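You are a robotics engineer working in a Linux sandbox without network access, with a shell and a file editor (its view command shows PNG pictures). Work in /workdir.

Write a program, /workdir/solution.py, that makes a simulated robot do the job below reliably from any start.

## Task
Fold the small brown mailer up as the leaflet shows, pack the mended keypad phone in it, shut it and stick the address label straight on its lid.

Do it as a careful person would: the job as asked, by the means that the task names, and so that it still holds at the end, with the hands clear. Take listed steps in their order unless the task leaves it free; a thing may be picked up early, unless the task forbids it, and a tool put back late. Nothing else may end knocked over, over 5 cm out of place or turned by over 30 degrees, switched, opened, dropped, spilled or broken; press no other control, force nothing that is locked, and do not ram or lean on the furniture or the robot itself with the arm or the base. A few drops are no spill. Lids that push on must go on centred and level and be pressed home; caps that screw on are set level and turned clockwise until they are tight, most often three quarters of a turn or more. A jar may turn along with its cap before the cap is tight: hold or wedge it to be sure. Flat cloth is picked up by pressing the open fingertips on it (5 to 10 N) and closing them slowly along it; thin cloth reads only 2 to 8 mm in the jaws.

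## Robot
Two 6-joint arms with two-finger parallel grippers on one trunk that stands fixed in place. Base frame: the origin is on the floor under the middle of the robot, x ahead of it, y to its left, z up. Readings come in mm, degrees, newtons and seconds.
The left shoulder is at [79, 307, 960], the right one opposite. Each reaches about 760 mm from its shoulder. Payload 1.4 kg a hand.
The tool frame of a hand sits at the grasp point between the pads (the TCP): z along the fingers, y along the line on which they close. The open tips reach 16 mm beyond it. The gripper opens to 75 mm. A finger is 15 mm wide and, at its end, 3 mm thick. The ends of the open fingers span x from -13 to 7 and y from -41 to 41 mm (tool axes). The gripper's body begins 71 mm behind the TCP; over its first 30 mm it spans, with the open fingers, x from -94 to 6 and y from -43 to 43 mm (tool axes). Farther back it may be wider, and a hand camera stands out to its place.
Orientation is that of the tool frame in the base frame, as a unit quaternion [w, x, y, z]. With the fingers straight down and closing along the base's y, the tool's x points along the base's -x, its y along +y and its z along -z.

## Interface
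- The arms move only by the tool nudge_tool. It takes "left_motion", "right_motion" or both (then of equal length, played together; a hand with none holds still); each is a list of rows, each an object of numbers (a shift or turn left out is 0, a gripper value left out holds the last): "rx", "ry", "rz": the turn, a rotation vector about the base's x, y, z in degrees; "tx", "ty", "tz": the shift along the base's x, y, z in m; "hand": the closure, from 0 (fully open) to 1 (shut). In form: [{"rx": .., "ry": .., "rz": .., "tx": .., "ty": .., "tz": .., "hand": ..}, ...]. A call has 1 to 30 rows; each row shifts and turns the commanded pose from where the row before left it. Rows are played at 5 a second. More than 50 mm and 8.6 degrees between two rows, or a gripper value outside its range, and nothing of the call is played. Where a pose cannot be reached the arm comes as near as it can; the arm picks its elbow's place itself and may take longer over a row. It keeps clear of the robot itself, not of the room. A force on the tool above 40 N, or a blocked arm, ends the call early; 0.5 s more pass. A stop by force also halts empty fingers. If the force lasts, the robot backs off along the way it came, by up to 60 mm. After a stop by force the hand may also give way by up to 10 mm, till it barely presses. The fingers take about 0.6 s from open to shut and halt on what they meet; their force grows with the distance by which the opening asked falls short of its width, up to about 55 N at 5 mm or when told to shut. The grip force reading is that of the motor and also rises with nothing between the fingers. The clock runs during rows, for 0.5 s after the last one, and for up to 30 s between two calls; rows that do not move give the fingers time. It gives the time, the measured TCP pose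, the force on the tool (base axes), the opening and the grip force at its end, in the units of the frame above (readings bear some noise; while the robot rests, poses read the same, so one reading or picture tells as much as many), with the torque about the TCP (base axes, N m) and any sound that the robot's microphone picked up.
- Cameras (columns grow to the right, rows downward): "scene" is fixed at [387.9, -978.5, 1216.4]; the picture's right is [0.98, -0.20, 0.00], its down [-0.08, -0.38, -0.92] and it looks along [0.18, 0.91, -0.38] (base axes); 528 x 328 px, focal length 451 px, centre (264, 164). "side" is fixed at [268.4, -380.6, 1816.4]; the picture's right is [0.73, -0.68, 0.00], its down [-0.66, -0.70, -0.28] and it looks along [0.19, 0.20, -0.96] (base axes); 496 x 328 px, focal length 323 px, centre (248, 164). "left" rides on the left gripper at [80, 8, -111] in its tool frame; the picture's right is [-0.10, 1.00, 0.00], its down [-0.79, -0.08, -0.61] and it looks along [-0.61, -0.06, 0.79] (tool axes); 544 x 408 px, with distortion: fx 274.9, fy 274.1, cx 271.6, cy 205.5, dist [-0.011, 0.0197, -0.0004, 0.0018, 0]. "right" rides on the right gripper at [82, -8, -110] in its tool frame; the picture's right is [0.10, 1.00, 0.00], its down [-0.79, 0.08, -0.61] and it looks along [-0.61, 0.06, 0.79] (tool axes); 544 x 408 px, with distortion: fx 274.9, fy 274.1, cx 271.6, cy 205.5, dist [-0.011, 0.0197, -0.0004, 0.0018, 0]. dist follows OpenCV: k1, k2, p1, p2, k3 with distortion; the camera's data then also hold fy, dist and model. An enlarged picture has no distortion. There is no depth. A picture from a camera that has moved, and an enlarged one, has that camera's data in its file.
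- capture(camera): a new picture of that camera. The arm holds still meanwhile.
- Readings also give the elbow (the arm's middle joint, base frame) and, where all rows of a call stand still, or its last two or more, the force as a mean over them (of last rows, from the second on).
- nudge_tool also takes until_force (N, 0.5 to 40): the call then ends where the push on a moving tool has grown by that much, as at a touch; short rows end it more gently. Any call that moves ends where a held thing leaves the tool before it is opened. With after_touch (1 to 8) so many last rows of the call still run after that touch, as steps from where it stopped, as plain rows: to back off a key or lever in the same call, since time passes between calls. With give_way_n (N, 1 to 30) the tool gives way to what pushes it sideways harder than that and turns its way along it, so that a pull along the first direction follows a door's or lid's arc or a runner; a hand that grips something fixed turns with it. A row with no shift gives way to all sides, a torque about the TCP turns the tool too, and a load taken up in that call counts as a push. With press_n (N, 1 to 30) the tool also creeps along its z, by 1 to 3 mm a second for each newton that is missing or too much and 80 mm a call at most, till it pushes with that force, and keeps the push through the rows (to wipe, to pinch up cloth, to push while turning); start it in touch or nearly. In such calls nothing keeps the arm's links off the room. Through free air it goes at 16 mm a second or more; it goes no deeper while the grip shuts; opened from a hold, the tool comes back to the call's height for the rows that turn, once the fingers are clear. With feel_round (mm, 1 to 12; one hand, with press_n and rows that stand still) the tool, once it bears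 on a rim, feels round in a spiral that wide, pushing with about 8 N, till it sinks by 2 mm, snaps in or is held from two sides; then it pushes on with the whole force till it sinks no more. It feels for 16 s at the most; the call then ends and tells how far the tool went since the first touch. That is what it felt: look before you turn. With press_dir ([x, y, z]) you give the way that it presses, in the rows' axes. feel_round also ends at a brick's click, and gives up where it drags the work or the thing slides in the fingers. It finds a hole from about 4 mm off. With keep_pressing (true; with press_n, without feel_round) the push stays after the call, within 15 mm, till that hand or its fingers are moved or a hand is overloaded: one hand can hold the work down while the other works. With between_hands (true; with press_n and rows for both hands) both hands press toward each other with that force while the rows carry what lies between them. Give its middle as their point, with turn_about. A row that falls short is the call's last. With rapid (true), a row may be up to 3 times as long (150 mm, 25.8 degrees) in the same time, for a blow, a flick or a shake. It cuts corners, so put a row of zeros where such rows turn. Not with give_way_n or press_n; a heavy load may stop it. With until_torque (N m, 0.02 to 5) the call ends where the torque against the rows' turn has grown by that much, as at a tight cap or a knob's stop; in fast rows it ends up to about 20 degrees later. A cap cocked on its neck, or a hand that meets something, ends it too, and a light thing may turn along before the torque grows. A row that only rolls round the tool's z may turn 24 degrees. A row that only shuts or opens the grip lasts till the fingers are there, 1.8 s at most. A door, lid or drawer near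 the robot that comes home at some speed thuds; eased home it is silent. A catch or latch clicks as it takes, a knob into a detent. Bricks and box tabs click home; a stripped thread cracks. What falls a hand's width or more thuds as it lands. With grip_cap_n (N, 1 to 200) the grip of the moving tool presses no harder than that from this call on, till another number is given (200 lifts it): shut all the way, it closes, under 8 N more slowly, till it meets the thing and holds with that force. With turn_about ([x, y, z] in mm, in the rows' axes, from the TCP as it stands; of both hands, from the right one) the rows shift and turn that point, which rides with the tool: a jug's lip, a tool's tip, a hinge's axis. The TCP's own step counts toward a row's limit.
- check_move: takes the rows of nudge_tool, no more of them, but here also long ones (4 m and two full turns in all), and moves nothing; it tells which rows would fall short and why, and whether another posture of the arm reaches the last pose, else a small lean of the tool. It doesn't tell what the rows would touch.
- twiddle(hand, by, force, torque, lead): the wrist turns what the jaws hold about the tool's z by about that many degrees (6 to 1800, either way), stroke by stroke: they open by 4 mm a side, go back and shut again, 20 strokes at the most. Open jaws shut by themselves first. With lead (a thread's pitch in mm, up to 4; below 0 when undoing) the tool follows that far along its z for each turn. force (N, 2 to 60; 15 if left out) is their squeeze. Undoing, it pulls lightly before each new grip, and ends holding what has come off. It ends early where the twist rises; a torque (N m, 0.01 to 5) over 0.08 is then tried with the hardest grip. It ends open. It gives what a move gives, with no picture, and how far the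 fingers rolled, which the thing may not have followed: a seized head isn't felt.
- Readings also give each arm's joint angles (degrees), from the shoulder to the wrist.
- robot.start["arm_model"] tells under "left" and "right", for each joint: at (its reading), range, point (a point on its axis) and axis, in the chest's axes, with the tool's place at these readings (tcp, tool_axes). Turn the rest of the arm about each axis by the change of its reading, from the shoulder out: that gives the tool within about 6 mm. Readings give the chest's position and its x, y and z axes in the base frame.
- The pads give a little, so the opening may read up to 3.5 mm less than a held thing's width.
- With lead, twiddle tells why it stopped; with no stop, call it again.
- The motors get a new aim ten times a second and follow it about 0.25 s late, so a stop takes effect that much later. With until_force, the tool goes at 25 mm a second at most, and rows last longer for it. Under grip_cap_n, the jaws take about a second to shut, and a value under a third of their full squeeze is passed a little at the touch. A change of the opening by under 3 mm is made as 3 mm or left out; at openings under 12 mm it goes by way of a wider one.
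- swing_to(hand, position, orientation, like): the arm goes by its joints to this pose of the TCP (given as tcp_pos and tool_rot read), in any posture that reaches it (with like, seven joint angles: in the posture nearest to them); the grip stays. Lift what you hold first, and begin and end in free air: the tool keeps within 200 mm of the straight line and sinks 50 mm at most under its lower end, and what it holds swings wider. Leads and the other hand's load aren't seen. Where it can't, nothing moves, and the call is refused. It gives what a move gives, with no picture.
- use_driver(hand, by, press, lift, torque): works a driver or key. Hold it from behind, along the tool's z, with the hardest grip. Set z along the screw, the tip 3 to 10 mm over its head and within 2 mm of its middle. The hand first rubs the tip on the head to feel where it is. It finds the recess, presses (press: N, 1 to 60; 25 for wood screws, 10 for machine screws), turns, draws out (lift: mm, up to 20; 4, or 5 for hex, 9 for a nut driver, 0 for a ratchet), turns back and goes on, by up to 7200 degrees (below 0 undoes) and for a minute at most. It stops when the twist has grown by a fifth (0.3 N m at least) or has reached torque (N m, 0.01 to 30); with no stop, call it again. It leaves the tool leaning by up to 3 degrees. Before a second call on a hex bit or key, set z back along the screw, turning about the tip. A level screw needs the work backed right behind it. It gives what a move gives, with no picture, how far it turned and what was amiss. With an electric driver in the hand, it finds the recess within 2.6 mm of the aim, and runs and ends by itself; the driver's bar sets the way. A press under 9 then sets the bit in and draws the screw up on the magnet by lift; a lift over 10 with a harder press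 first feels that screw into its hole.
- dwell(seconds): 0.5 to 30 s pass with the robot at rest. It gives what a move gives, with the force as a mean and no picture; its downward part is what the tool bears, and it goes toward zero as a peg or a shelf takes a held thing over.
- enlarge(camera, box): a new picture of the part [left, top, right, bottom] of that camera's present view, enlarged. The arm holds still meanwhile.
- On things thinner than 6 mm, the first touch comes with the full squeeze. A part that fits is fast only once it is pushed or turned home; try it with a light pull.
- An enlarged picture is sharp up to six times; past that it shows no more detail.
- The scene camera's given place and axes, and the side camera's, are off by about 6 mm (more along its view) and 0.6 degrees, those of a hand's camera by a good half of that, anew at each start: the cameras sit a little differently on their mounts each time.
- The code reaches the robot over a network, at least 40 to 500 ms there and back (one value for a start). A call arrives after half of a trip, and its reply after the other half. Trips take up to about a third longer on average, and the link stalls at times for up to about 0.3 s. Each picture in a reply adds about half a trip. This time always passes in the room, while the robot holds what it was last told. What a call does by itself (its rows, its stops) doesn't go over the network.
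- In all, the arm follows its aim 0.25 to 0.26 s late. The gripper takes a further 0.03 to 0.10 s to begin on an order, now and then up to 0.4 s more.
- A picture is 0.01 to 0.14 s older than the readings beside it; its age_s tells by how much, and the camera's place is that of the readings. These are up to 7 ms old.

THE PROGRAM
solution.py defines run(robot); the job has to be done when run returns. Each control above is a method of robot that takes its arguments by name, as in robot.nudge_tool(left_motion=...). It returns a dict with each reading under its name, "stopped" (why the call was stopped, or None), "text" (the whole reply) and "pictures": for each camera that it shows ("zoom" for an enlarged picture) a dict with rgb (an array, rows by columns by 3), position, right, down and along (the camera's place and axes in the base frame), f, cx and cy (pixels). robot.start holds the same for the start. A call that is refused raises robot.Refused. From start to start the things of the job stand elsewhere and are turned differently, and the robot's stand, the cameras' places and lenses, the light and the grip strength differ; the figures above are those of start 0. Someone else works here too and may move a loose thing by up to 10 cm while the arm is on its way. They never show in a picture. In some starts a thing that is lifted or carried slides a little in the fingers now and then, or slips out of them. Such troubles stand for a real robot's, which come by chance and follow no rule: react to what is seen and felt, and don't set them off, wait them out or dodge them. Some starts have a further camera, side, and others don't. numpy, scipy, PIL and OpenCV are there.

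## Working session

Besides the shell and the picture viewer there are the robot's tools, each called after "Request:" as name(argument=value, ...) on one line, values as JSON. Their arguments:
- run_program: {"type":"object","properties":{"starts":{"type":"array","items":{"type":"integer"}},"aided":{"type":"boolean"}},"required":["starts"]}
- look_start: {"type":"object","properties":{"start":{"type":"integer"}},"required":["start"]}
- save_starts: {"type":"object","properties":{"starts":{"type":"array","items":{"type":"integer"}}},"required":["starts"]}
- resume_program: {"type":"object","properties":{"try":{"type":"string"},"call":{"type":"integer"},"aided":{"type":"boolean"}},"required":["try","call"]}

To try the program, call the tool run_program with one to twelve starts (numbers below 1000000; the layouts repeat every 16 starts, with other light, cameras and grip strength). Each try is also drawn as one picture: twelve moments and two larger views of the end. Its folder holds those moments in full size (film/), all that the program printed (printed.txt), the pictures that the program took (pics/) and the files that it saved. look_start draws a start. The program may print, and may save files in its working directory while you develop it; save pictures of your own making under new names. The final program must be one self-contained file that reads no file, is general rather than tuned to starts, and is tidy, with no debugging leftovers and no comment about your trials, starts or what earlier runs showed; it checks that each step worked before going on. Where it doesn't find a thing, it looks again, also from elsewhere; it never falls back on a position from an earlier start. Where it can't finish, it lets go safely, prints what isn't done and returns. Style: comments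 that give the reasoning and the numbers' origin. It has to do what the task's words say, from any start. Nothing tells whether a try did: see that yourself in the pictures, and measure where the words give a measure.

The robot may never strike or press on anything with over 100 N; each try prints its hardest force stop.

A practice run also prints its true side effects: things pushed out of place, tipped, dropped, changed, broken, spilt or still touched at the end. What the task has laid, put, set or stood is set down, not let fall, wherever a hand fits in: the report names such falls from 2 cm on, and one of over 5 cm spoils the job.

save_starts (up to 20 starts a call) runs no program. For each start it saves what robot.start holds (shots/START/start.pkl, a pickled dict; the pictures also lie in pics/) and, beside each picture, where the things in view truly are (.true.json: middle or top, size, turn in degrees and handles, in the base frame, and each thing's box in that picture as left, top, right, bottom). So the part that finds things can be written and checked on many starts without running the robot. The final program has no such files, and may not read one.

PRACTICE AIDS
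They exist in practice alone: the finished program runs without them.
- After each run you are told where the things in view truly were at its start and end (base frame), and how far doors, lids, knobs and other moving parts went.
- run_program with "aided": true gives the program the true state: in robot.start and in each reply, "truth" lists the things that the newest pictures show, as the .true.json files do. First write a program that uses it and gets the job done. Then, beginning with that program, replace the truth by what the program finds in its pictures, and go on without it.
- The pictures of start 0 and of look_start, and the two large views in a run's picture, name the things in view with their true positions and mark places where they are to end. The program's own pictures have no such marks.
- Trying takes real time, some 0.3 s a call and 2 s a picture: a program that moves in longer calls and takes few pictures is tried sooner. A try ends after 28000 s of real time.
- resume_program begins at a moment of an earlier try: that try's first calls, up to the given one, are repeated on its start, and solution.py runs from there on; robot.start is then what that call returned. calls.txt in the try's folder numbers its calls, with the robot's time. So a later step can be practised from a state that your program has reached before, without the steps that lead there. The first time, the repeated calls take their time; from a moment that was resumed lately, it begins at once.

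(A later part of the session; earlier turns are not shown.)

```bash
cd /workdir; cat src/80_folding.py
```

```text
# ---------------------------------------------------------------------------------------------------- folding up
KEEPS = 0.58  # a crease that is bent and held for some seconds keeps this share of the angle


class Folder(Pusher):
    """The leaflet's steps up to the open box.

    Each step is a generator: up to its `yield` it only plans, so it can be tried out for other places of the mailer.
    It leaves in self.angles what it expects the next look to find.
    """

    def pinch(self, name):
        """Turns up the edge of a flat panel, which no finger gets under.

        One finger stands on the card behind the crease. The other closes on the edge, and lifts it as the hand tilts.
        """
        if name == "front":
            arm, edge, inward, bent = self.arms[1], (35, -102, 0), EY, self.angles[name]
        else:
            arm = self.arms[-1 if name[0] == "L" else 1]
            edge, inward, bent = (194 * arm.side, 0, 0), -arm.side * EX, self.flap(arm.side)
        E = pose(np.stack([np.cross(inward, EZ), inward, EZ], 1), edge)  # y leads from the edge into the card
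        flip, length, tilt = np.sign(E[:3, 0] @ (arm.side, -1, 0)), 48, 29

        def inner(opening):
            return TIP - EY * flip * opening / 2

        def hand(lean, tilt, y, z, opening):
            return E @ place(turned("XY", -tilt, lean) @ axes(-EZ, flip * EX), (0, y, z), inner(opening))

        y = length * (1 - cos(bent)) + OPEN - 4
        lean, = self.best(arm, lambda x: np.stack([hand(x[:, 0], *key, OPEN) for key in (
            (-2.5, y, 0), (tilt, y - 12, 0), (tilt / 2, y - 12, 50))], 1), [0], [30], OPEN, touch=PANELS, pull=8)[1]
        yield
        self.travel(arm, self.M @ hand(lean, -2.5, y, 50, OPEN), OPEN, cap=200, rest=0)
        self.via(arm, [self.M @ hand(lean, -2.5, y, 8, OPEN)], step=12, free=True)
        self.work(arm, [hand(lean, -2.5, y, z, OPEN) for z in (4, 0)], None, -6 * EZ, inner(20))
        self.work(arm, [hand(lean, -2.5, y, 0, OPEN)] * 3, 0, -8 * EZ, inner(27), cap=6)
        dev_log("  closed", arm.width, apply(inv(E), self.tip(arm, inner(arm.width))), verbose=True)  #DEV
        if arm.width > 45:  # else the finger has missed the edge
            outer = apply(inv(E), self.tip(arm, inner(-arm.width)))[1]
            arc = np.arange(bent, 100)  # where the edge can go
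            arc_y, arc_z = outer + length * (cos(bent) - cos(arc)), length * sin(arc) - CARD / 2
            path, openings = [], []
            for share in np.r_[0, np.linspace(0, 1, 8)]:
                # The edge stays where it is on the outer pad, while the inner finger slides 10 mm toward the crease.
                t, y = -2.5 + (tilt + 2.5) * share, outer + arm.width - 10 * share
                k = np.abs((arc_y - y) * sin(t) + arc_z * cos(t) - length * sin(bent) - CARD / 2).argmin()
                openings.append((y - arc_y[k]) * cos(t) + arc_z[k] * sin(t) - 3)
                path.append(hand(lean, t, y, 0, openings[-1] + 3))
            self.work(arm, path, openings, [-22 * EZ] + [4 * inward - 22 * EZ] * 8, [inner(54)] + [inner(68)] * 8, cap=22)
            dev_log("  tilted", arm.width, openings[-1], verbose=True)  #DEV
            dev_peek(self, "pinched")  #DEV
            self.rig.dwell(2)
            self.angles[name] += 10
        else:
            tilt = -2.5
        y = apply(inv(E), self.tip(arm, inner(arm.width)))[1]
        self.work(arm, [hand(lean, tilt, y, 2, arm.width), hand(lean, tilt, y, 8, OPEN)], [arm.width, OPEN], rest=0)
        self.via(arm, [self.M @ hand(lean, tilt / 2, y, 50, OPEN)], step=20, rest=0)

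    def flap(self, side):
        return sum(self.angles[LETTER[side] + name] for name in ("out", "top", "in"))

    def lift_front(self):
        """Slides a finger's pad under the pinched-up front wall like a ramp, and bends it up a first time."""
        arm, bent, top = self.arms[1], self.angles["front"], 85
        tilt = np.interp(bent, (15, 70), (36, 10))
        overlap = min((self.spot("front", 22, -102, 0, {})[2] - 3) / cos(tilt), 12)

        def key(u, x):
            share, creases = np.clip((u - bent) / (100 - bent), 0, 1), {"front": u}
            slant, d, opening = tilt * (1 - share), np.interp(u, (30, 70), (overlap, 12)), np.interp(u, (40, 95), (OPEN, 36))
            p = (self.spot("front", 22, -102, 0, creases) - d * vector(0, -sin(slant), cos(slant)) if u < 90 - slant
                 else self.spot("front", 22, d - 102, 0, creases))
            point, turn = TIP + EY * opening / 2, hand_turn(1, x[..., :3] * (1 - share) + x[..., 3:] * share)
            return Touch(place(turn, p, point), vector(0, sin(u), cos(u)), creases, opening, point)

        gap = 0.6 * overlap + 8
        plan = Plan(self, arm, key, [(bent, 0, 0, -gap, 35), (bent, 0, 0, -gap, 0)], np.linspace(bent, top, 6),
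                    [(40, 0, 0, -12), (40, 0, 0, -12, 40)], [20, tilt, 90, 40, 5, 90], [10, 0, 0, 10, 5, 0], ["front"])
        hold = self.plan_hold(self.arms[-1], [12, 20, 24, 80, 0], [25, 15, 18, 60, 0], plan.space, plan.states)
        yield
        self.approach(plan, cap=200)
        self.hold(hold)
        self.enter(plan, step=8)
        self.via(arm, [self.M @ shift(plan.at(bent).pose, 2 * EY)], step=4)
        self.follow(plan, bent, top, 14, 0.05)
        self.leave(plan, 70, 55)
        self.unhold(hold.arm)
        self.angles["front"] = 41

    def sweeping(self, arm, name, x, y, first, last, off=3, way=1):
        """The key of a sweep: the shut fingertips push a panel round at (x, y), or back if `way` is -1.

        The hand turns from one hand_turn to another between the angles first and last.
        """
        def key(u, numbers):
            creases, share = {name: way * u}, np.clip((u - first) / (last - first), 0, 1)
            if name in ("front", "back") and u > 135:  # its ears then bear on the side flaps
                creases.update({letter + name[0] + "ear": 3 * (135 - u) for letter in "LR"})
            turn = hand_turn(arm.side, numbers[..., :3] * (1 - share) + numbers[..., 3:] * share)
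            p = self.spot(name, x, y, off if way > 0 else -CARD - off, creases)
            return Touch(place(turn, p), way * frames(self.state(**creases))[name][:3, 2], creases)

        return key

    def plan_back(self, entry, stages, leave, before=None):
        """The left fingers reach in behind the lid from the side, just above the back wall."""
        arm = self.arms[-1]
        return Plan(self, arm, self.sweeping(arm, "back", -68, 109, 36, 110), [(entry, 0, -85), (entry,)], stages, leave,
                    [62, -5, 0, 55, 0, 0], [14, 20, 25, 20, 25, 30], ["back", "lid", "Lbear", "Lwing"], before=before)

    def prop_back(self):
        """Breaks the back crease. Pressing the raised front wall down rocks the mailer, and lets a finger under it."""
        front, holder = self.angles["front"], self.arms[1]
        plan = self.plan_back(36, (36, 50, 70, 85), [(36,), (36, 0, -85)], {"tilt": front - 13, "front": front - 13, "back": -3})
        press = self.plan_hold(holder, [25, -84, 15, 45, 0], [0, 0, 14, 45, 30], plan.space, [{}], 0)
        hold = self.plan_hold(holder, [-26, 16, 32, 68, 0], [20, 6, 15, 40, 0], plan.space, plan.states[5:9], 30)
        yield
        press = self.M @ press.pose
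        high = shift(press, EZ * (30 * np.tan(front * RAD) + 22))
        self.approach(plan)
        self.travel(holder, high, 0, cap=20, rest=0)
        self.via(holder, [shift(press, 2 * EZ)], step=6, force=-3 * EZ, rest=0)
        self.via(holder, [shift(press, EZ)], force=-12 * EZ)
        dev_peek(self, "rocked")  #DEV
        self.enter(plan, step=14, force=1.5 * EZ, free=False)
        self.via(holder, [high], step=5)
        dev_peek(self, "propped")  #DEV
        self.angles.update(back=36, front=min(front, 32))
        self.hold(hold._replace(force=20), high=15)
        dev_peek(self, "held")  #DEV
        self.follow(plan, 36, 70, 17, 0, 3, tolerance=6)
        self.leave(plan, 55)
        self.unhold(holder)
        self.angles["back"] = 42

    def raise_back(self):
        """Folds the back wall far over, so that it springs back to upright. The lid sweeps the holder's place."""
        first, holder = min(self.angles["back"], 85) - 5, self.arms[1]
        plan = self.plan_back(first, np.r_[np.linspace(first, 120, 5), 135, 154], [(80, 13), (80, 37, -82, 0, 45)])
        hold = self.plan_hold(holder, [-38, -28, 38, 40, 45], [15, 4, 12, 30, 45], plan.space, plan.states[4:11], 0)
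        yield
        self.approach(plan)
        self.hold(hold._replace(force=18))
        self.enter(plan, free=False)
        force = self.follow(plan, first, 130, 16, 0.035)
        steep = vector(0, -sin(15), -cos(15))  # so that the finger alone keeps the mailer from sliding
        force /= plan.at(130).push @ steep
        self.work(plan.arm, [plan.at(130).pose] * 3, None, steep * force, rest=0)
        self.via(holder, [shift(holder.goal, EZ * up - holder.goal[:3, 2] * out) for up, out in ((6, 0), (10, 50), (10, 130))],
                 step=15, rest=0)
        self.follow(plan, 130, 154, 11, 0.12, force, push=steep)
        self.rig.dwell(8)
        self.leave(plan, 140, 120, 100, 85)
        self.angles["back"] = 83

    def sweep(self, plan, hold, first, last, stride, slope, most, back):
        self.approach(plan)
        self.hold(hold)
        self.enter(plan)
        self.follow(plan, first, last, stride, slope, most=most, tolerance=3)
        self.rig.dwell(7)
        self.leave(plan, *back)
        self.unhold(hold.arm)

    def raise_front(self):
        """Folds the front wall over until its ears meet the side flaps."""
        arm, bent, top = self.arms[1], min(self.angles["front"], 85), 141
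        plan = Plan(self, arm, self.sweeping(arm, "front", 58, -92, bent, 110), [(bent, 2, 10, -32, 35), (bent, 2, 0, -24, -2), (bent, 2)],
                    np.linspace(bent, top, 8), [(80, 11), (80, 11, 20, -10, 45)], [40, 35, 0, 40, 0, 0],
                    [20, 20, 40, 20, 20, 40], ["front", "Rfear", "Lfear"])
        hold = self.plan_hold(self.arms[-1], [-20, 18, 25, 60, 0], [25, 8, 20, 60, 0], plan.space, plan.states)
        yield
        self.sweep(plan, hold, bent, top, 15, 0.045, 8, (120, 100))
        self.angles["front"] = 82

    def fold_ear(self, side, wall):
        """Sweeps an ear round to nearly flat on its wall; it springs back to square."""
        arm, name, top = self.arms[side], LETTER[side] + wall[0] + "ear", 160
        bent = min(self.angles[name], 90)
        y, away, like, span = {
            "back": (69, (40 * side, 0, 30), [50, 10, 30, 40, 25, 55], [20, 25, 60, 25, 20, 60]),
            "front": (-69, (0, 0, 45), [20, 5, 20, 25, 0, 20], [20, 20, 60, 20, 20, 60])}[wall]
        plan = Plan(self, arm, self.sweeping(arm, name, 128 * side, y, bent, top, 5), [(bent, 11, *away), (bent, 11)],
                    np.linspace(bent, top, 8), [(90, 9), (90, 9, 15 * side, 0, 42)], like, span, [name])
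        hold = self.plan_hold(self.arms[-side], [15, 0, 20, 80, 0], [25, 10, 20, 40, 0], plan.space)
        yield
        self.sweep(plan, hold, bent - 8, top, 42, 0.008, 5, (130, 105))
        self.angles[name] = 88

    def flatten_wing(self, side):
        """A wing of the lid that has got bent forward stands in the side flap's way."""
        arm, name = self.arms[side], LETTER[side] + "wing"
        bent = self.angles[name]
        plan = Plan(self, arm, self.sweeping(arm, name, 113 * side, 168, 0, 1, 4, -1), [(-bent, 12, 0, 0, 50), (-bent, 12)],
                    np.linspace(-bent, 35, 5), [(-10, 10), (-10, 10, 0, 0, 50)], [15, 15, 30] * 2, [15, 15, 30] * 2, [name])
        hold = self.plan_hold(self.arms[-side], [20, -4, 25, 60, 0], [25, 10, 25, 60, 0], plan.space)
        yield
        self.sweep(plan, hold, -bent - 5, 35, 25, 0.02, 5, (10,))
        self.angles[name] = 0

    def plan_side_hold(self, side, other):
        return self.plan_hold(self.arms[-side], [20, -4, 25, 60, 0], [25, 10, 25, 60, 0], other, opening=30)

    def lift_side(self, side):
        """Scoops up a side flap's edge, clamps it and lifts it, which bends the outer wall's crease a first time."""
        arm, (outer, top, inner) = self.arms[side], (LETTER[side] + name for name in ("out", "top", "in"))
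        bent = self.flap(side)
        d = min((self.spot(inner, 194.3 * side, -6, 0, {})[2] + 1) / cos(38), 14)
        # The outer and the inner wall's crease, the hand's lean, the opening, and how far the pad reaches past the edge.
        table = [(0, bent, 38, 60, d), (4, (bent + 46) / 2, 38, 55, d), (6, 46, 38, 45, d + 2), (6, 46, 38, 24, 24),
                 (6, 46, 38, CARD, 24), (30, 40, 20, CARD, 24), (55, 32, 3, CARD, 24), (78, 22, -10, CARD, 24)]

        def key(u, x):
            a, b, lean, opening, overlap = between(table, u)
            creases, point = {outer: a, top: 0, inner: b}, TIP - (0, side * opening / 2, overlap)
            p = self.spot(inner, 194.3 * side, -6, 0, creases)
            hinge = self.spot(*((inner, 148 * side) if u < 3 else (outer, 93 * side)), -6, -CARD / 2, creases)
            return Touch(place(turned("YX", side * lean, x[..., 0]) @ UPRIGHT, p, point), unit(np.cross(p - hinge, side * EY)),
                         creases, opening * (opening > CARD), point)

        plan = Plan(self, arm, key, [(0, 0, 22 * side, 0, 35), (0, 0, 16 * side)], range(8), [(5.4, 0, 8 * side, 0, 44)],
                    [5], [20], [outer, top, inner])
        hold = self.plan_side_hold(side, plan.space)
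        yield
        self.approach(plan, cap=200)
        self.hold(hold)
        self.enter(plan, step=10)
        self.through(arm, [plan.at(0)], step=5)
        self.follow(plan, 0, 2, 1, 0.8, most=5, tolerance=3)
        self.through(arm, [plan.at(3)], step=8, force=self.M[:3, :3] @ plan.at(3).push * 1.5, rest=0)
        self.through(arm, [plan.at(4)], step=3, rest=4, cap=30)
        dev_log("  clamp", arm.width, verbose=True)  #DEV
        self.follow(plan, 4, 7, 0.75, 0.3, 3, most=9, tolerance=3)
        self.rig.dwell(3)
        self.through(arm, [plan.at(6), plan.at(5.4)], step=8, rest=0)
        self.stay(arm, 2, 45, rest=0)
        self.via(arm, [shift(arm.goal, -45 * arm.goal[:3, 2])], step=14, rest=0)
        self.unhold(hold.arm)
        self.angles.update({outer: 42, inner: 30})

    def plan_ear_press(self, arm, other):
        """The sloping sides of two open fingers on both ears of a side. Pressed down, these pull the walls upright."""
        ears, point = [LETTER[arm.side] + name for name in ("fear", "bear")], np.array([-26, 0, -8.4])

        def key(u, x):
            creases = {wall: self.angles[wall] + (92 - self.angles[wall]) * u for wall in ("front", "back")}
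            p, q = (self.spot(ear, 127 * arm.side, y, -CARD / 2, creases) for ear, y in zip(ears, (-91.4, 91.4)))
            return Touch(place(hand_turn(arm.side, x), (p + q) / 2, point), -EZ, creases, min(q[1] - p[1] - 4, OPEN), point)

        return Plan(self, arm, key, [(0, 45), (0, 10)], (0, 0.5, 1), [], [42, 0, -90], [10, 5, 15], ears, other)

    def roll_side(self, side):
        """Rolls wall top and inner wall over the ears with one finger, while the other backs the outer wall."""
        arm, holder = self.arms[side], self.arms[-side]
        names = [LETTER[side] + name for name in ("out", "top", "in", "fear", "bear")]
        a, b, c = (self.angles[name] for name in names[:3])
        # The three creases, the pushing finger's distance from the inner wall's crease and off its face, the hand's lean,
        # and where the other finger is along X (up to stage 4, the opening).
        table = np.array([
            (a, b, c, 18, 14, 42, 44), (a, b, c, 18, 2, 42, 44), (78, b + 8, c + 6, 15, 2, 44, 50),
            (95, max(b + 8, 16), max(c + 6, 42), 14, 1, 44, 52), (97, max(b + 8, 42), max(c + 6, 48), 15, 1, 42, 48),
            (90, 55, 55, 17, 1, 45, 98), (88, 66, 70, 17, 0, 46, 96.5), (89, 72, 85, 20, 0, 26, 95.5), (90, 70, 104, 24, 0, 0, 94.5)])

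        def contact(row):
            return self.spot(names[2], side * (148 + row[3]), -4, row[4], dict(zip(names, row[:3])))

        table[5:, 6] = [(row[6] - side * contact(row)[0]) / cos(row[5]) for row in table[5:]]

        def key(u, x):
            row, early = between(table, u), np.interp(u, (1, 4), (1, 0))
            turn = turned("YXZ", side * row[5], x[..., 0] * early + x[..., 2] * (1 - early), side * x[..., 1] * early)
            point = TIP + EY * side * row[6] / 2
            return Touch(place(turn @ UPRIGHT, contact(row), point), -EZ, dict(zip(names, row[:3])), row[6], point)

        plan = Plan(self, arm, key, [(0, 20, 15 * side), (0,)], range(1, 9), [], [5, 0, 10], [20, 20, 15], names)
        early, late = ([self.M @ plan.at(u).pose for u in stages] for stages in (range(7), range(6, 9)))
        hold = self.plan_side_hold(side, swept(arm, early, table[:7, 6]))
        # The first side has nothing to keep front and back wall square, and ears that stand high block its top.
        press = None if self.latched(-side) else self.plan_ear_press(holder, swept(arm, late, 30))
        yield
        self.approach(plan)
        self.hold(hold)
        self.enter(plan, step=10)
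        self.guide(plan, (0, 1, 1.5, 2, 3, 3.5, 4, 5, 5.5, 6), -0.5 * side * EX, 8, 5, EX)
        self.angles.update(plan.at(6).creases)
        self.unhold(holder)
        if press:
            self.approach(press)
            self.enter(press, step=10)
            touches = [press.at(u) for u in (0, 0.33, 0.66, 1, 1, 1)]
            self.work(holder, [t.pose for t in touches], [t.opening for t in touches],
                      [-14 * share * EZ for share in (0, 0.15, 0.3, 0.5, 0.8, 1)], touches[0].point)
        else:
            self.travel(holder, self.parking(holder.side))
        dev_peek(self, "before")  #DEV
        touches = [plan.at(u) for u in np.linspace(6, 8, 9)[1:]]
        self.work(arm, [t.pose for t in touches], [max(t.opening, 14) for t in touches], -4 * EZ)
        dev_peek(self, "upright")  #DEV
        self.latch(arm)
        self.angles.update(zip(names, (90, 78, 101, 90, 90)), front=90, back=89)
        if press:
            self.unhold(holder)

    def latch(self, arm):
        """Squeezes the double wall, then rolls the hand inward, so that the wall top comes down and the tabs click."""
        (x, y, _), force, tilt = self.tip(arm), 3, 30
        T = place(rot(EX, tilt) @ UPRIGHT, (x, y, 20))  # tipped to the front, which keeps the hand off the lid
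        for rows in (4, 1, 1, 1, 1):
            self.work(arm, [T] * rows, 0, -force * EZ, cap=7)
            high = self.tip(arm)[2] - 20
            if high < 4:
                break
            force += min(3, 0.3 * high)
        self.go(arm, [arm.pose()] * 4, 0, -8 * EZ, cap=50)
        dev_log("  squeezed", arm.width, self.tip(arm), verbose=True)  #DEV
        dev_peek(self, "squeezed")  #DEV
        start, depth, axis = arm.pose(), (46.5 - self.tip(arm)[2]) / cos(tilt), self.M[:3, :3] @ EY * -arm.side
        pivot = apply(start, TIP - (0, arm.side * 4.5, depth))  # the top of the 9 mm thick wall, on the outer pad

        def rolled(angle):
            opening = 9 * cos(angle) + (depth + 9 * sin(angle)) * np.tan(angle * RAD)
            return place(rot(axis, angle) @ start[:3, :3], pivot, TIP - (0, arm.side * opening / 2, depth))

        torque, angle = 600, 0
        for aim in (4, 8, 12, 16, 20, 22, 24):
            self.go(arm, [rolled((angle + aim) / 2), rolled(aim)], 0, load(-16 * EZ, TIP, axis * torque), cap=35)
            angle = aim
            dev_log("  roll", aim, round(diff(arm.pose(), start)[3:] @ axis / RAD, 1), int(torque), arm.width, verbose=True)  #DEV
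            if "click" in self.rig.heard:
                break
            torque = np.clip(torque + 150 * (aim - diff(arm.pose(), start)[3:] @ axis / RAD), 600, 2400)
        dev_peek(self, "rolled")  #DEV
        easing = (0.75, 0.5, 0.25, 0)
        self.go(arm, [rolled(angle * f) for f in easing], [20, 30, 40, 50],
                [load(-12 * f * EZ, TIP, axis * torque * f / 2) for f in easing], rest=2)
        self.via(arm, [shift(arm.goal, 55 * EZ)], step=14, rest=0)

    def latched(self, side):
        outer, top, inner = (self.angles[LETTER[side] + name] for name in ("out", "top", "in"))
        return outer > 82 and top + inner > 165
```

```bash
cd /workdir; cat src/85_finishing.py src/90_job.py; cat dev/devtools.py 2>/dev/null || ls dev tools
```

```text
# ---------------------------------------------------------------------------------------------------- pack, shut, label
LID_TOP = 46.0  # height of the shut lid in the mailer's frame
LABEL_PLACE = (18, 1)  # the label's middle on the lid, as the leaflet draws it


class Packer(Folder):
    """The steps from the open box on."""

    def carry_phone(self, target, most_roll=0):
        """Takes the phone by its long sides and sets it down; rolled a little, the hand keeps off the upright lid."""
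        arm = self.arms[-1 if self.phone[1, 3] > -60 else 1]
        blocks, self.blocks = self.blocks, {name: b for name, b in self.blocks.items() if name != "phone"}

        def ends(x):  # x: the hand's lean along the phone, the roll at the end, and which way round it takes the phone
            grip = place(hand_turn(arm.side, vector(x[..., 0], 0, 90)), (0, 0, 3))
            roll = place(turned("XZ", x[..., 1], 0), vector(0, 0, PHONE[1] / 2 * sin(np.abs(x[..., 1]))), np.zeros(3))
            way_round = place(turned("XZ", 0, 180 * (x[..., 2] > 0)), (0, 0, 0), np.zeros(3))
            return self.phone @ way_round @ grip, target @ roll @ grip

        def make(x):
            return inv(self.M) @ np.stack([shift(T, EZ * up) for T in ends(x) for up in (70, 35, 0)], 1)

        try:
            take, put = ends(self.best(arm, make, [5, most_roll / 2, 0], [25, most_roll / 2, 1], [OPEN] * 3 + [60] * 3)[1])
        finally:
            self.blocks = blocks
        yield
        del self.blocks["phone"]
        self.travel(arm, shift(take, 70 * EZ), OPEN, cap=200, rest=2)
        seen = find_phone([self.picture(arm)])
        if seen is not None and np.linalg.norm(seen[:2, 3] - self.phone[:2, 3]) > 10:
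            raise Failed("the phone has been moved")
        self.via(arm, [take], step=12, free=True)
        self.stay(arm, 6, 0, cap=20)
        dev_log("  phone width", arm.width, "" if seen is None else xy_yaw(seen) - xy_yaw(self.phone), verbose=True)  #DEV
        self.check_phone(arm)
        self.via(arm, [shift(take, 70 * EZ)], step=20)
        self.check_phone(arm)
        self.travel(arm, shift(put, 70 * EZ), free=False)
        self.check_phone(arm)
        self.via(arm, [shift(put, 8 * EZ)], step=14)
        self.via(arm, [put], step=3)
        dev_peek(self, "set down")  #DEV
        self.stay(arm, 3, 62)
        self.via(arm, [shift(put, 70 * EZ)], step=20, rest=0)

    @staticmethod
    def check_phone(arm):
        if abs(arm.width - PHONE[1]) > 7:
            raise Failed("the phone is not in the hand")

    def pack(self):
        return self.carry_phone(self.M @ pose(None, (0, -2, 0)), 12)

    def plan_rail(self, arm, other, states=None, moves=STILL):
        """A place for both fingertips on the top of a side wall, as the phone now covers the base."""
        point, walls = np.array([-3, 0, 15.0]), [LETTER[arm.side] + name for name in ("out", "top", "in", "fear", "bear")]

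        def make(x):
            return moves @ place(hand_turn(arm.side, vector(x[:, 0], 0, -90)), vector(90 * arm.side, x[:, 1], 48.5), point)[:, None]

        return Hold(arm, self.best(arm, make, [38, -12], [8, 8], 56, states, walls + ["front"], other)[0][0], 56, 12, point)

    def twist(self, name, side, last, grip, like, span, also=lambda u: {}):
        """Clamps a flap of the lid and turns the wrist about its crease, so that the lid itself bears no load.

        grip(x) is the point to clamp; x[0] slants the fingers in the flap's plane.
        """
        arm, bent = self.arms[side], self.angles[name]
        rest = KEEPS * last

        def key(u, x):
            creases = {name: u, **also(u)}
            turn = turned("ZX", -side * x[..., 0], 0) @ axes(-EY, side * EX)
            T = frames(self.state(**creases))[name] @ place(turn, vector(*grip(x), -CARD / 2))
            return Touch(T, T[..., :3, 2], creases)

        plan = Plan(self, arm, key, [(bent, 55), (bent, 0)], np.linspace(bent, last, 7), [(rest, 0), (rest, 55)], like, span,
                    [name], wide=38)
        hold = self.plan_rail(self.arms[-side], plan.space)
        yield
        self.approach(plan)
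        self.hold(hold)
        self.enter(plan)
        self.stay(arm, 7, 0)
        dev_log("  clamp", arm.width, verbose=True)  #DEV
        self.through(arm, [plan.at(u) for u in np.linspace(bent, last, int((last - bent) / 7) + 2)[1:]], step=8, turn=8)
        dev_peek(self, "twisted")  #DEV
        self.rig.dwell(5)
        self.through(arm, [plan.at(u) for u in np.linspace(last, rest, 9)[1:]], step=8, turn=8, rest=0)
        self.stay(arm, 2, plan.wide, rest=0)
        self.leave(plan)
        self.unhold(hold.arm)
        self.angles[name] = rest

    def fold_wing(self, side):
        return self.twist(LETTER[side] + "wing", side, 142, lambda x: (side * x[..., 2], x[..., 1]), [42, 172, 106], [8, 4, 2])

    def fold_tuck(self):
        """The wrist cannot turn far enough by itself, so the lid is leaned back for the last part."""
        lid = self.angles["lid"]
        return self.twist("tuck", -1, 100, lambda x: (-x[..., 1], 222), [30, 0], [15, 25],
                          lambda u: {"lid": np.interp(u, (65, 100), (lid, -24))})

    def shut_lid(self):
        """Takes lid and tuck flap between the fingers like a V, swings that down into the box and presses it home."""
        arm, lid, tuck = self.arms[-1], min(self.angles["lid"], 20), self.angles["tuck"]
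        # Lid and tuck, the front finger's stand-off, the gap behind the lid, the distance from the crease, more tilt.
        table = [(lid, tuck, 22, 14, 33, 16), (lid, tuck, 7, 14, 33, 10), (max(lid, 4), max(70, tuck), 1, 14, 31, 4),
                 (max(lid, 7), max(92, tuck + 8), 1, 12, 30, 0), (max(lid, 12), 112, 0, 7, 30, 0), (20, 130, 0, 0, 30, 0)]

        def key(u, x):
            """Up to stage 5 the V forms; from there on u - 5 is the angle by which it has swung down."""
            a, b, off, gap, r, more = between(table, u)
            creases, turn = {"lid": a, "tuck": b}, hand_turn(-1, vector(x[..., 0], x[..., 1] + more, 90))
            p, behind = self.spot("tuck", 8, 207 + r, off, creases), self.spot("lid", 8, 207, gap, creases)
            normal = frames(self.state(**creases))["lid"][:3, 2]
            opening = (behind - p) @ normal / (turn[..., 1] @ normal)
            point, swing = TIP - EY * opening[..., None] / 2, max(u - 5, 0)
            T = about((0, 54, 46.5), EX, swing) @ place(turn, p, point)
            return Touch(T, -EZ, {"lid": a + swing, "tuck": b}, opening - 3 * (swing > 0), point)

        plan = Plan(self, arm, key, [(0,), (1,)], (2, 3, 4, 5, 20, 40, 61), [], [10, -8], [15, 12], ["tuck", "lid", "front"])
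        yield
        self.approach(plan, cap=40)
        self.enter(plan, step=10)
        self.exact(arm, plan.at(1).point)
        force = self.guide(plan, (1, 2, 3, 4, 5), -2 * EZ, 14, 3.5, EY)
        self.work(arm, [plan.at(5).pose] * 2, plan.at(5.01).opening, force, rest=0)
        for first, last, down in ((5, 20, 3.2), (20, 40, 2.4), (40, 61, 2.5)):
            self.work(arm, [plan.at(u).pose for u in np.linspace(first, last, 5)[1:]], None, -down * EZ)
            dev_log("  swung", self.tip(arm) - apply(plan.at(last).pose, TIP), arm.width, verbose=True)  #DEV
            dev_peek(self, "swung")  #DEV
        self.press_home(arm, plan.at(61).pose, 56)
        self.angles.update(lid=90, tuck=90)

    def press_home(self, arm, T, tilt):
        """The finger on the lid stays and presses, while the other one opens out of the way over the front wall."""
        on_lid, upright = apply(T, TIP + EY * arm.width / 2), rot(EX, -tilt) @ T[:3, :3]
        depth = on_lid[2] - LID_TOP - 2
        # The hand's tilt, the opening, how far the finger has sunk, and its force.
        table = [(tilt, arm.width, 0, 3), (30, arm.width + 2, 0, 3), (15, arm.width + 9, 0, 3), (6, 44, 2, 3),
                 (6, 56, 10, 4), (6, 56, depth, 7), (6, 56, depth, 15)]
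        for u in range(1, len(table)):
            tilts, openings, sunk, forces = np.transpose([between(table, v) for v in (u - 0.67, u - 0.33, u)])
            points = TIP + EY * openings[:, None] / 2
            self.work(arm, place(turned("XZ", tilts, 0) @ upright, on_lid - EZ * sunk[:, None], points), openings,
                      -EZ * forces[:, None], points)
            dev_peek(self, "home %d" % u)  #DEV
        self.rig.dwell(5)
        self.stay(arm, 3, None, [-8 * EZ, -3 * EZ, 0 * EZ], rest=0)
        self.via(arm, [shift(arm.goal, 70 * EZ)], rest=0)


# ---------------------------------------------------------------------------------------------------- the job
class Job(Stager):
    def __init__(self, robot):
        super().__init__(robot)
        self.tries, self.slides, self.packed = Counter(), Counter(), False

    def to_do(self):
        """The steps that the mailer still needs, in order: method, arguments and most tries."""
        a = self.angles
        if not (self.latched(-1) or self.latched(1)):
            if a["back"] < 22:
                for name in ("Lin", "Rin", "front"):
                    if a[name] < (20 if name == "front" else 17):
                        yield "pinch", (name,), 7
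                if a["front"] < 30:
                    yield "lift_front", (), 4
                yield "prop_back", (), 4
            ears = [a[letter + ear] for letter in "LR" for ear in ("fear", "bear")]
            if a["back"] < 74 and max(ears) < 45:
                yield "raise_back", (), 3
            if a["front"] < 74 and max(ears) < 45:
                yield "raise_front", (), 3
        for side in (1, -1):
            for wall in ("back", "front"):
                if a[LETTER[side] + wall[0] + "ear"] < 70 and not self.latched(side):
                    yield "fold_ear", (side, wall), 3
        for side in (-1, 1):
            if not self.latched(side):
                if a[LETTER[side] + "wing"] > 8:
                    yield "flatten_wing", (side,), 3
                if self.flap(side) < 16:
                    yield "pinch", (LETTER[side] + "in",), 10
                if a[LETTER[side] + "out"] < 25:
                    yield "lift_side", (side,), 4
                yield "roll_side", (side,), 5
        if not self.packed:
            yield "pack", (), 4
        if a["lid"] < 84:
            for side in (1, -1):
                if a[LETTER[side] + "wing"] < 68:
                    yield "fold_wing", (side,), 3
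            if a["tuck"] < 42:
                yield "fold_tuck", (), 3
            yield "shut_lid", (), 5

    def advance(self):
        """Does one thing toward the first step that is open. False if none is left that may be tried."""
        for name, arguments, most in self.to_do():
            if self.tries[name, arguments] < most:
                break
        else:
            return False

        def step():
            return getattr(self, name)(*arguments)

        dev_log(">>", name, *arguments)  #DEV
        goal = self.station(step) if self.slides[name, arguments] < 6 else None
        if goal is not None:
            self.slides[name, arguments] += 1
            spot = None if self.packed else self.phone_place(self.way(goal, ["phone"])[0])
            if spot is not None:
                dev_log("  move phone", xy_yaw(spot))  #DEV
                list(self.carry_phone(spot))
                self.note_phone(spot)
                return True
            way, leeway = self.way(goal)
            dev_log("  way", round(leeway))  #DEV
            if leeway > -5 and np.linalg.norm((way[-1] - way[0]) * (1, 1, 3)) > 15:
                self.stroke(way)
                return True
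        self.tries[name, arguments] += 1
        list(step())
        self.packed |= name == "pack"
        return True

    def withdraw(self):
        """After a step that went wrong: no more load, fingers open, hands up."""
        for arm in self.arms.values():
            if arm.pose()[2, 3] < TABLE + 215:
                try:
                    self.go(arm, [arm.pose()] * 2, min(OPEN, arm.width + 20), rest=0)
                    self.via(arm, [shift(arm.goal, 35 * EZ - 30 * arm.goal[:3, 2])], step=12, rest=0)
                except Failed:
                    continue

    def finish(self):
        while True:
            dev_checkpoint(self)  #DEV
            try:
                if not self.advance():
                    return
            except Failed as failure:
                dev_log("  FAILED", failure)  #DEV
                self.withdraw()
            self.look()


def run(robot):
    job = Job(robot)
    job.survey()
    job.park()
    job.finish()
import numpy as np, glob, pickle, time, os, sys, traceback
np.set_printoptions(precision=1,suppress=True,linewidth=220)
class D: ck=0; calls=0; truth={}; t=0; t0=time.time(); c0=time.process_time(); dumps=[]; mod=None; dry=False; verbose=False; plans=[]; quiet=False
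class StopRun(Exception): pass
def dev_log(*a,verbose=False):
    if D.quiet: return
    if a and a[0]=='>>' and D.stop and D.stop(*a[1:]): raise StopRun
    if a[0]=='>>': a=(*a,'@%d'%D.ck)
    for n in ['verbose.txt']+['log.txt']*(not verbose):
        with open(n,'a') as f: print(*a,file=f)
SHORT={'right ':'R','left ':'L','front ':'f','back ':'b','inner wall':'in','outer wall':'out','wall top':'top','lid wing':'wing','tuck flap':'tuck','fwall':'front','bwall':'back'}
def short(n):
    n=n[19:]
    for k,v in SHORT.items(): n=n.replace(k,v)
    return n
def dev_call(rig,name,r):
    D.calls+=1; D.t=r.get('t',D.t)
    if name in('capture','enlarge'):
        for t in r.get('truth') or []: D.truth[t['name']]=dict(t,call=D.calls)
    else:
        note=[l for l in r.get('text','').split('\n') if l and not l.startswith(('t:','left_','right_','chest','stops so far')) and 'joints allow' not in l]
        if note: dev_log('  note#%d'%D.calls,' | '.join(note)[:300])
def true_state(age=4):
    A={};m=None
    for n,t in D.truth.items():
        if D.calls-t['call']>=age: continue
        if 'now' in t: A[short(n)]=t['now']
        if n=='small brown mailer': m=np.r_[t['centre'][:2],t['yaw']]
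    return m,A
def clock(): return '#%d t%.0f wall%.0f cpu%.0f'%(D.calls,D.t,time.time()-D.t0,time.process_time()-D.c0)
def dev_truth(job,tag):
    m,A=true_state(); M=job.M; e=np.array([M[0,3],M[1,3],np.degrees(np.arctan2(M[1,0],M[0,0]))])
    s=' '.join('%s=%d%s'%(k,round(v),'(%+d)'%round(v-A[k]) if k in A and abs(v-A[k])>=2.5 else '' if k in A or not A else '?') for k,v in job.angles.items() if abs(v)>=2.5 or abs(A.get(k,0))>=2.5)
    dev_log('[%s %s]'%(tag,clock()),e,'' if m is None else 'err %s'%((e-m+180)%360-180),s)
def plain(x):
    if type(x).__name__=='View': return dict(rgb=np.rint(x.rgb*x.white).astype(np.uint8),f=x.focal[0],fy=x.focal[1],cx=x.centre[0],cy=x.centre[1],dist=x.distortion,T=x.T)
    if isinstance(x,(list,tuple)): return [plain(v) for v in x]
    return x
def dev_dump(tag,*a):
    if D.dry: return
    with open('dump.pkl','ab') as f: pickle.dump((tag,D.calls,plain(a),dict(D.truth)),f)
def dev_plan(job,arm,x,gaps):
    w=sorted(gaps.items(),key=lambda kv:kv[1])[:3]; who=sys._getframe(2).f_code.co_name; D.plans.append((who,w[0][1],w[0][0],gaps['reach']))
    dev_log('  plan',who,arm.name,np.rint(x).astype(int),' '.join('%s %d'%(k,min(v,99)) for k,v in w),verbose=w[0][1]>-8)
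def dev_route(job,arm,T,w,other,spare):
    if spare<-3:
        g=job.gaps(arm,T,w,other=other); k=min(g,key=lambda k:g[k][0]); dev_log('  route',arm.name,k,int(g[k][0]),sys._getframe(3).f_code.co_name,verbose=spare>-10)
def dev_checkpoint(job,tag=''):
    if D.dry: return
    S={k:v for k,v in vars(job).items() if k not in('rig','arms')}
    arms={s:dict(vars(a),chain=vars(a.chain)) for s,a in job.arms.items()}
    pickle.dump((S,arms,D.calls),open('ck_%d.pkl'%D.calls,'wb')); D.ck=D.calls
def dev_restore(cls,robot,path):
    import types
    mod=sys.modules[cls.__module__] if cls.__module__ in sys.modules else None
    start=pickle.load(open('/workdir/shots/0/start.pkl','rb')); job=cls(types.SimpleNamespace(start=start)); job.rig.robot=robot
    S,arms,D.calls=pickle.load(open(path,'rb')); vars(job).update(S)
    for s,a in job.arms.items():
        vars(a.chain).update(arms[s].pop('chain',{})); vars(a).update(arms[s])
    return job
def dumps(path):
    out=[]
    with open(path+'/dump.pkl','rb') as f:
        while True:
            try: out.append(pickle.load(f))
            except EOFError: return out
D.peek=False; D.G=None; D.aided=True; D.stop=None
def _level(x,y,yaw):
    c,s=np.cos(np.radians(yaw)),np.sin(np.radians(yaw)); return np.array([[c,-s,0,x],[s,c,0,y],[0,0,1,743.],[0,0,0,1]])
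def dev_gauge(job):
    m,A=true_state(50)
    if m is not None: job.G=job.M@np.linalg.inv(_level(*m))
def zoom_box(job,name,half,z=40):
    p=job.fixed[name]; d=job.M[:3,3]+[0,0,z]-p['position']; c=np.array([d@p['right'],d@p['down']])/(d@p['along'])*p['f']+[p['cx'],p['cy']]; h=half*p['f']/(d@p['along'])
    H,W=p['shape'][:2]; return [int(max(0,c[0]-h*1.3)),int(max(0,c[1]-h)),int(min(W,c[0]+h*1.3)),int(min(H,c[1]+h))]
def fixed_cams(job):
    if not hasattr(job,'fixed'): job.fixed={n:dict({k:np.array(v) for k,v in p.items() if k in('position','right','down','along','f','cx','cy')},shape=p['rgb'].shape) for n,p in job.rig.robot.start['pictures'].items() if n in('scene','side')}
def state_text(A): return ' '.join('%s=%d'%(k,round(v)) for k,v in sorted(A.items()) if abs(v)>=2.5)
def dev_peek(job,tag):
    if not D.peek or D.dry: return
    fixed_cams(job); job.rig.call('enlarge',camera='scene',box=zoom_box(job,'scene',130)); m,A=true_state(1)
    dev_log('   ~',tag,'#%d'%D.calls,m,state_text(A))
def dev_look(job,views):
    fixed_cams(job); r=job.rig.call('enlarge',camera='scene',box=zoom_box(job,'scene',190,50))
    m,A=true_state(3); prior=(job.M.copy(),dict(job.angles)); ph=D.truth.get('mended keypad phone')
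    if m is not None: job.M=job.G@_level(*m)
    job.angles.update({k:v for k,v in A.items() if k in job.angles})
    dev_dump('look',views,prior,(job.M,dict(job.angles),list(A)),{k:v for k,v in r['pictures']['zoom'].items()},job.G)
    if ph and not job.packed and D.calls-ph['call']<3:
        P=job.G@_level(*ph['centre'][:2],ph['yaw']); P[2,3]=740; job.note_phone(P)
    M=job.M; dev_log('[%s]'%clock(),np.array([M[0,3],M[1,3],np.degrees(np.arctan2(M[1,0],M[0,0]))]).round(),state_text(job.angles),'' if len(A)==16 else 'unseen '+' '.join(k for k in job.angles if k not in A))
def dev_run(Job,robot,ck=None,first=None):
    try:
        if ck: job=dev_restore(Job,robot,glob.glob('/workdir/runs/%s_start*/ck_%d.pkl'%ck[:2] if len(ck)<3 else '/workdir/runs/%s_start%d/ck_%d.pkl'%(ck[0],ck[2],ck[1]))[0])
        else: job=Job(robot); job.survey(); job.park()
        if first: first(job)
        job.finish()
    except StopRun: pass
    except Exception: dev_log(traceback.format_exc()[-900:])
    dev_log('END',clock())
```

```bash
cd /workdir; cat dev/fake.py; cat tools/go.sh tools/build.py tools/ed.py; cat dev/data.py; tail -30 dev/job.py; cat runs/070_start11/log.txt | cut -c1-220
```

```text
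"""Dry run: a perfect robot, and a look that takes every step as done."""
import sys; sys.path.insert(0,'/workdir/dev')
from data import *
import sol
class Fake:
    class Refused(Exception): pass
    def __init__(s,S): s.start=start(S); s.w={'left':75.,'right':75.}; s.job=None; s.t=0; s.thing=3.; s.rows=0
    def reply(s):
        r={'stopped':None,'text':'heard: click','t':s.t}
        for a in s.job.arms.values():
            q=getattr(a,'goal_q',a.q); T=a.chain.forward(q); x,y,z,w=Rotation.from_matrix(T[:3,:3]).as_quat()
            r.update({a.name+'_tcp_pos':T[:3,3],a.name+'_tool_rot':[w,x,y,z],a.name+'_joint angles':np.insert(np.degrees(q),2,0),a.name+'_width':s.w[a.name]})
        return r
    def nudge_tool(s,**k):
        names=[f.name for f in traceback.extract_stack()]
        for h in s.w:
            if h+'_motion' in k:
                rows=k[h+'_motion']; assert 1<=len(rows)<=30 and all(np.isfinite(list(r.values())).all() for r in rows); n=len(rows)
                s.w[h]=max(75*(1-rows[-1]['hand']),48 if 'carry_phone' in names else 66*(s.w[h]>70 and k.get('grip_cap_n')==6))
        s.t+=n*.2+.5; return s.reply()
    def dwell(s,seconds): s.t+=seconds; return s.reply()
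    def swing_to(s,**k): return s.reply()
    def capture(s,camera): return {'pictures':{camera:s.start['pictures'][camera]}}
    def enlarge(s,camera,box): return {'pictures':{'zoom':s.start['pictures'][camera]}}
def dry(S,near=None):
    r=Fake(S); j=Job(r); r.job=j; th=things(S); D.dry=True; D.quiet=False
    j.M=tpose(th['small brown mailer']); P=tpose(th['mended keypad phone']); P[2,3]=740; j.note_phone(P); L=tpose(th['address label']); L[2,3]=815; j.note_label(L)
    j.near,j.left,*f=BENCH[S%16]; j.blocks["leaflet"]=(level(*f,740)@about((0,0,0),EX,60)@pose(None,(0,LEAFLET[1]/2,-40)),np.r_[LEAFLET/2,40])
    for a in j.arms.values(): a.learn=lambda:None
    return j
BENCH={1:(262,300,700,-50,-90),2:(182,344,603,5,-104),3:(174,248,634,-89,-98),4:(290,396,722,-23,-94),5:(286,308,726,-1,-98),6:(326,352,774,47,-88),8:(330,404,810,7,-86),9:(270,448,686,93,-94),11:(282,392,734,65,-92),12:(278,348,718,62,-84),13:(226,400,670,83,-86),15:(278,392,742,-48,-100)}
sol.dev_look=lambda job,views: sol.dev_log('[%s]'%clock(),xy_yaw(job.M).round(),state_text(job.angles))
sol.find_phone=lambda *a: None
if __name__=='__main__':
    for f in ('log.txt','verbose.txt'): open(f,'w')
    j=dry(int(sys.argv[1])); j.park(); j.finish()
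#!/bin/bash
# go.sh 'setup code' [ck tuple] [first]
cd /workdir; printf 'def run(robot):\n    %s\n    dev_run(Job,robot,%s,%s)\n' "${1:-pass}" "${2:-None}" "${3:-None}" > /tmp/extra.py; python3 tools/build.py /tmp/extra.py
"""build.py [final] [main.py]: joins src/*.py into solution.py"""
import sys,glob,re
final='final' in sys.argv; extra=[a for a in sys.argv[1:] if a.endswith('.py')]
text=''.join(open(f).read() for f in sorted(glob.glob('/workdir/src/*.py')))
dev=text.replace('import cv2\n',"import sys; sys.path.insert(0,'/workdir/dev')\nfrom devtools import *\nimport cv2\n",1)
open('/workdir/dev/sol.py','w').write(dev)
if final: out=''.join(l for l in text.splitlines(True) if not l.rstrip().endswith('#DEV'))
else: out=dev+''.join('\n\n'+open(f).read() for f in extra)
compile(out,'solution.py','exec')
if 'only' not in sys.argv: open('/workdir/solution.py','w').write(out)
print(len(out.splitlines()),'lines')
"""edit helper: sub(file, old, new)"""
import glob
def sub(f,old,new,n=1):
    p=glob.glob(f'/workdir/src/{f}*')[0]; s=open(p).read(); assert s.count(old)>=1 and (n==0 or s.count(old)==n),(s.count(old),old); open(p,'w').write(s.replace(old,new))
def cut(f,start,end,new):
    """replaces from start up to (not including) end"""
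    p=glob.glob(f'/workdir/src/{f}*')[0]; s=open(p).read(); assert s.count(start)==1,(s.count(start),start); i=s.index(start); j=s.index(end,i+len(start)) if end else len(s); open(p,'w').write(s[:i]+new+s[j:])
import sys; sys.path.insert(0,'/workdir/dev')
from sol import *
import types,glob,json,os
D.quiet=True
def mk(d): return View(d,d['T'])
def start(S): return pickle.load(open(f'/workdir/shots/{S%16}/start.pkl','rb'))
def things(S):
    return {t['name']:t for f in glob.glob(f'/workdir/shots/{S%16}/pics/*.true.json') for t in json.load(open(f))['things']}
def tpose(t): return level(*t['centre'][:2],t['yaw'])
RUNS={S:[d for d in sorted(glob.glob(f'/workdir/runs/06[89]_start{S}')) if os.path.exists(d+'/ck_44.pkl')] for S in range(16)}
RUNS={S:v[-1] for S,v in RUNS.items() if v}
def survey_views(S):
    ds=dumps(RUNS[S]); M=ds[-1][2][1]
    return [mk(dict(a[0],T=M@a[3][0])) for tag,n,a,tr in ds if tag=='cal' and a[3]],[mk(d) for d in ds[-1][2][0]],M
def save(ims,cols,out='/workdir/view/a.png',scale=1):
    h=max(i.shape[0] for i in ims); w=max(i.shape[1] for i in ims); W=np.zeros((h*((len(ims)+cols-1)//cols),w*cols,3),np.uint8)
    for k,i in enumerate(ims): W[k//cols*h:k//cols*h+i.shape[0],k%cols*w:k%cols*w+i.shape[1]]=np.clip(i if i.ndim==3 else i[...,None],0,255)
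    cv2.imwrite(out,cv2.resize(W,None,fx=scale,fy=scale,interpolation=cv2.INTER_AREA)[...,::-1])
    def peel(s,a,L,pitch=58,deep=11):
        G=lambda y,z,p=pitch:L@at(hand_rot(-a.side,[0,p,90]),[0,-45+deep+y,z]); P=app(L,[0,-20,10]); s.boxes.pop('label',0)
        def show(tag,P=P,half=35):
            if s.dry: return
            zoom(s.g,'scene',P,half); log(tag,app(inv(L),a.tip()),a.width,a.force,[t for t in s.g.truth if 'address' in t['name']])
        log('  room',s.room(a,np.array([[G(-40,25),G(0,0)]]),24,[s.A],why=True))
        s.travel(a,G(-40,25),26,grip_cap_n=20); s.run(a,[G(-16,6),G(0,0)],step=6,free=True); s.exact(a); show('round')
        s.g.play({a.name:[a.goal]*8},grip={a.name:0},free=False); show('gripped'); s.ck('gripped')
        for y,z in ((0,10),(0,25),(5,45),(10,70),(10,100)):
            s.run(a,[G(y,z)],step=5); show('up %d'%z,P+Z*z/2,40)
        s.ck('peeled')
    def anchor(s,a):
        if s.dry: return
        T=a.kin.fk(a.q); x,y,z,w=Rot.from_matrix(T[:3,:3]).as_quat(); log('  before',(a.qc-a.q)/RAD,a.bias/RAD); q0=a.q.copy(); t=s.g.last['t']
        r=s.g.call('swing_to',hand=a.name,position=T[:3,3].tolist(),orientation=[w,x,y,z]); log(r['text'][:300].replace('\n',' | '),r['t']-t)
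        a.qc=q0; a.Tc=T; a.qg=a.q.copy(); a.goal=a.pose(); a.dir*=0; a.bias*=0; a.band=BAND.copy(); a.P=np.tile(np.diag([.4,.2])**2*RAD**2,(6,1,1)); log('  after',(a.qc-a.q)/RAD)
    def stick(s,a,X=18,deep=12):
        o=s.mate(a); M=s.M; free=90-deep; C=(X,0,55)
        def G(b,p,up=0,back=0): return M@at(hand_rot(-a.side,[0,p,90]),[X,46-free*np.cos(b*RAD)-back,46+free*np.sin(b*RAD)+up+2])
        def show(tag):
            if s.dry: return
            zoom(s.g,'scene',app(M,C),40); log(tag,s.tip(a.name),a.width,(a.qc-a.q)/RAD,[list(t.values())[1:] for t in s.g.truth if 'address' in t['name'] or t['name'].endswith('mailer')])
        K=[G(38,58,30),G(38,58,6),G(36,58),G(25,59),G(14,60),G(6,60)]; log('  room',s.room(a,np.array([K]),0,[s.A],why=True))
        H=s.best(o,lambda x:poses(hand_rot(-o.side,x),np.broadcast_to([X,18,46.],(len(x),3)),TIP)[:,None],[30,-5,60],[15,15,40],0,[s.A],('lid',),cloud(a,K[-1:],20),'press')[0][0]
        s.travel(a,K[0]); s.run(a,K[1:2],step=8,free=True); s.exact(a,TIP,2,2); show('over')
        for T in K[2:]: s.run(a,[T],step=5); show('down')
        s.ck('laid'); s.travel(o,shift(H,Z*50),0,rest=0); s.run(o,[shift(H,Z*10)],step=12,free=True); s.g.play({o.name:[H]*4},force={o.name:[-Z*n for n in (1,3,5,6)]},free=False); show('pressed')
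        s.g.play({a.name:[a.goal]*3},grip={a.name:14},free=False); show('open')
        for b in (8,16,30): s.run(a,[G(6,60,0,b)],step=3); show('back')
        s.run(a,[G(6,60,40,45)],step=12); s.unhold(o); show('free'); s.ck('stuck')
  misfits [0.7 1.3 1.1 1.2 0.6 0.8 0.7 0.6 2.  0.4 0.9 0.8 1.1 1.1]
  bench 278.0 392.0 [734.   73.4 -94. ] phone [468.6 310.5 -43.9] label [ 553.2 -250.   -71.5]
>> pinch Lin @45
  station [ 430.7   61.2 -173.1] inf -> (0.5, array([410,  10, -88])) 1
  way 23
  slid left [ 430.7   61.2 -173.1] [ 405.2   22.  -100.9] tip lag [-13.8   7.6  -3.4] 0.5277259255967582
  route right other arm -26 look
  route right other arm -32 travel_both
Traceback (most recent call last):
  File "/workdir/dev/devtools.py", line 97, in dev_run
    job.finish()
    ~~~~~~~~~~^^
  File "solution.py", line 2005, in finish
    self.look()
    ~~~~~~~~~^^
  File "solution.py", line 1138, in look
    self.travel_both({side: self.viewpoint(arm) for side, arm in self.arms.items()}, 0, cap=20, rest=2)
    ~~~~~~~~~~~~~~~~^^^^^^^^^^^^^^^^^^^^^^^^^^^^^^^^^^^^^^^^^^^^^^^^^^^^^^^^^^^^^^^^^^^^^^^^^^^^^^^^^^^
  File "solution.py", line 748, in travel_both
    self.travel(self.arms[side], goals[side], opening, **options)
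    ~~~~~~~~~~~^^^^^^^^^^^^^^^^^^^^^^^^^^^^^^^^^^^^^^^^^^^^^^^^^^
  File "solution.py", line 734, in travel
    raise Failed(f"no way for the {arm.name} hand")
<run_path>.Failed: no way for the right hand

END #53 t107 wall66 cpu5
```

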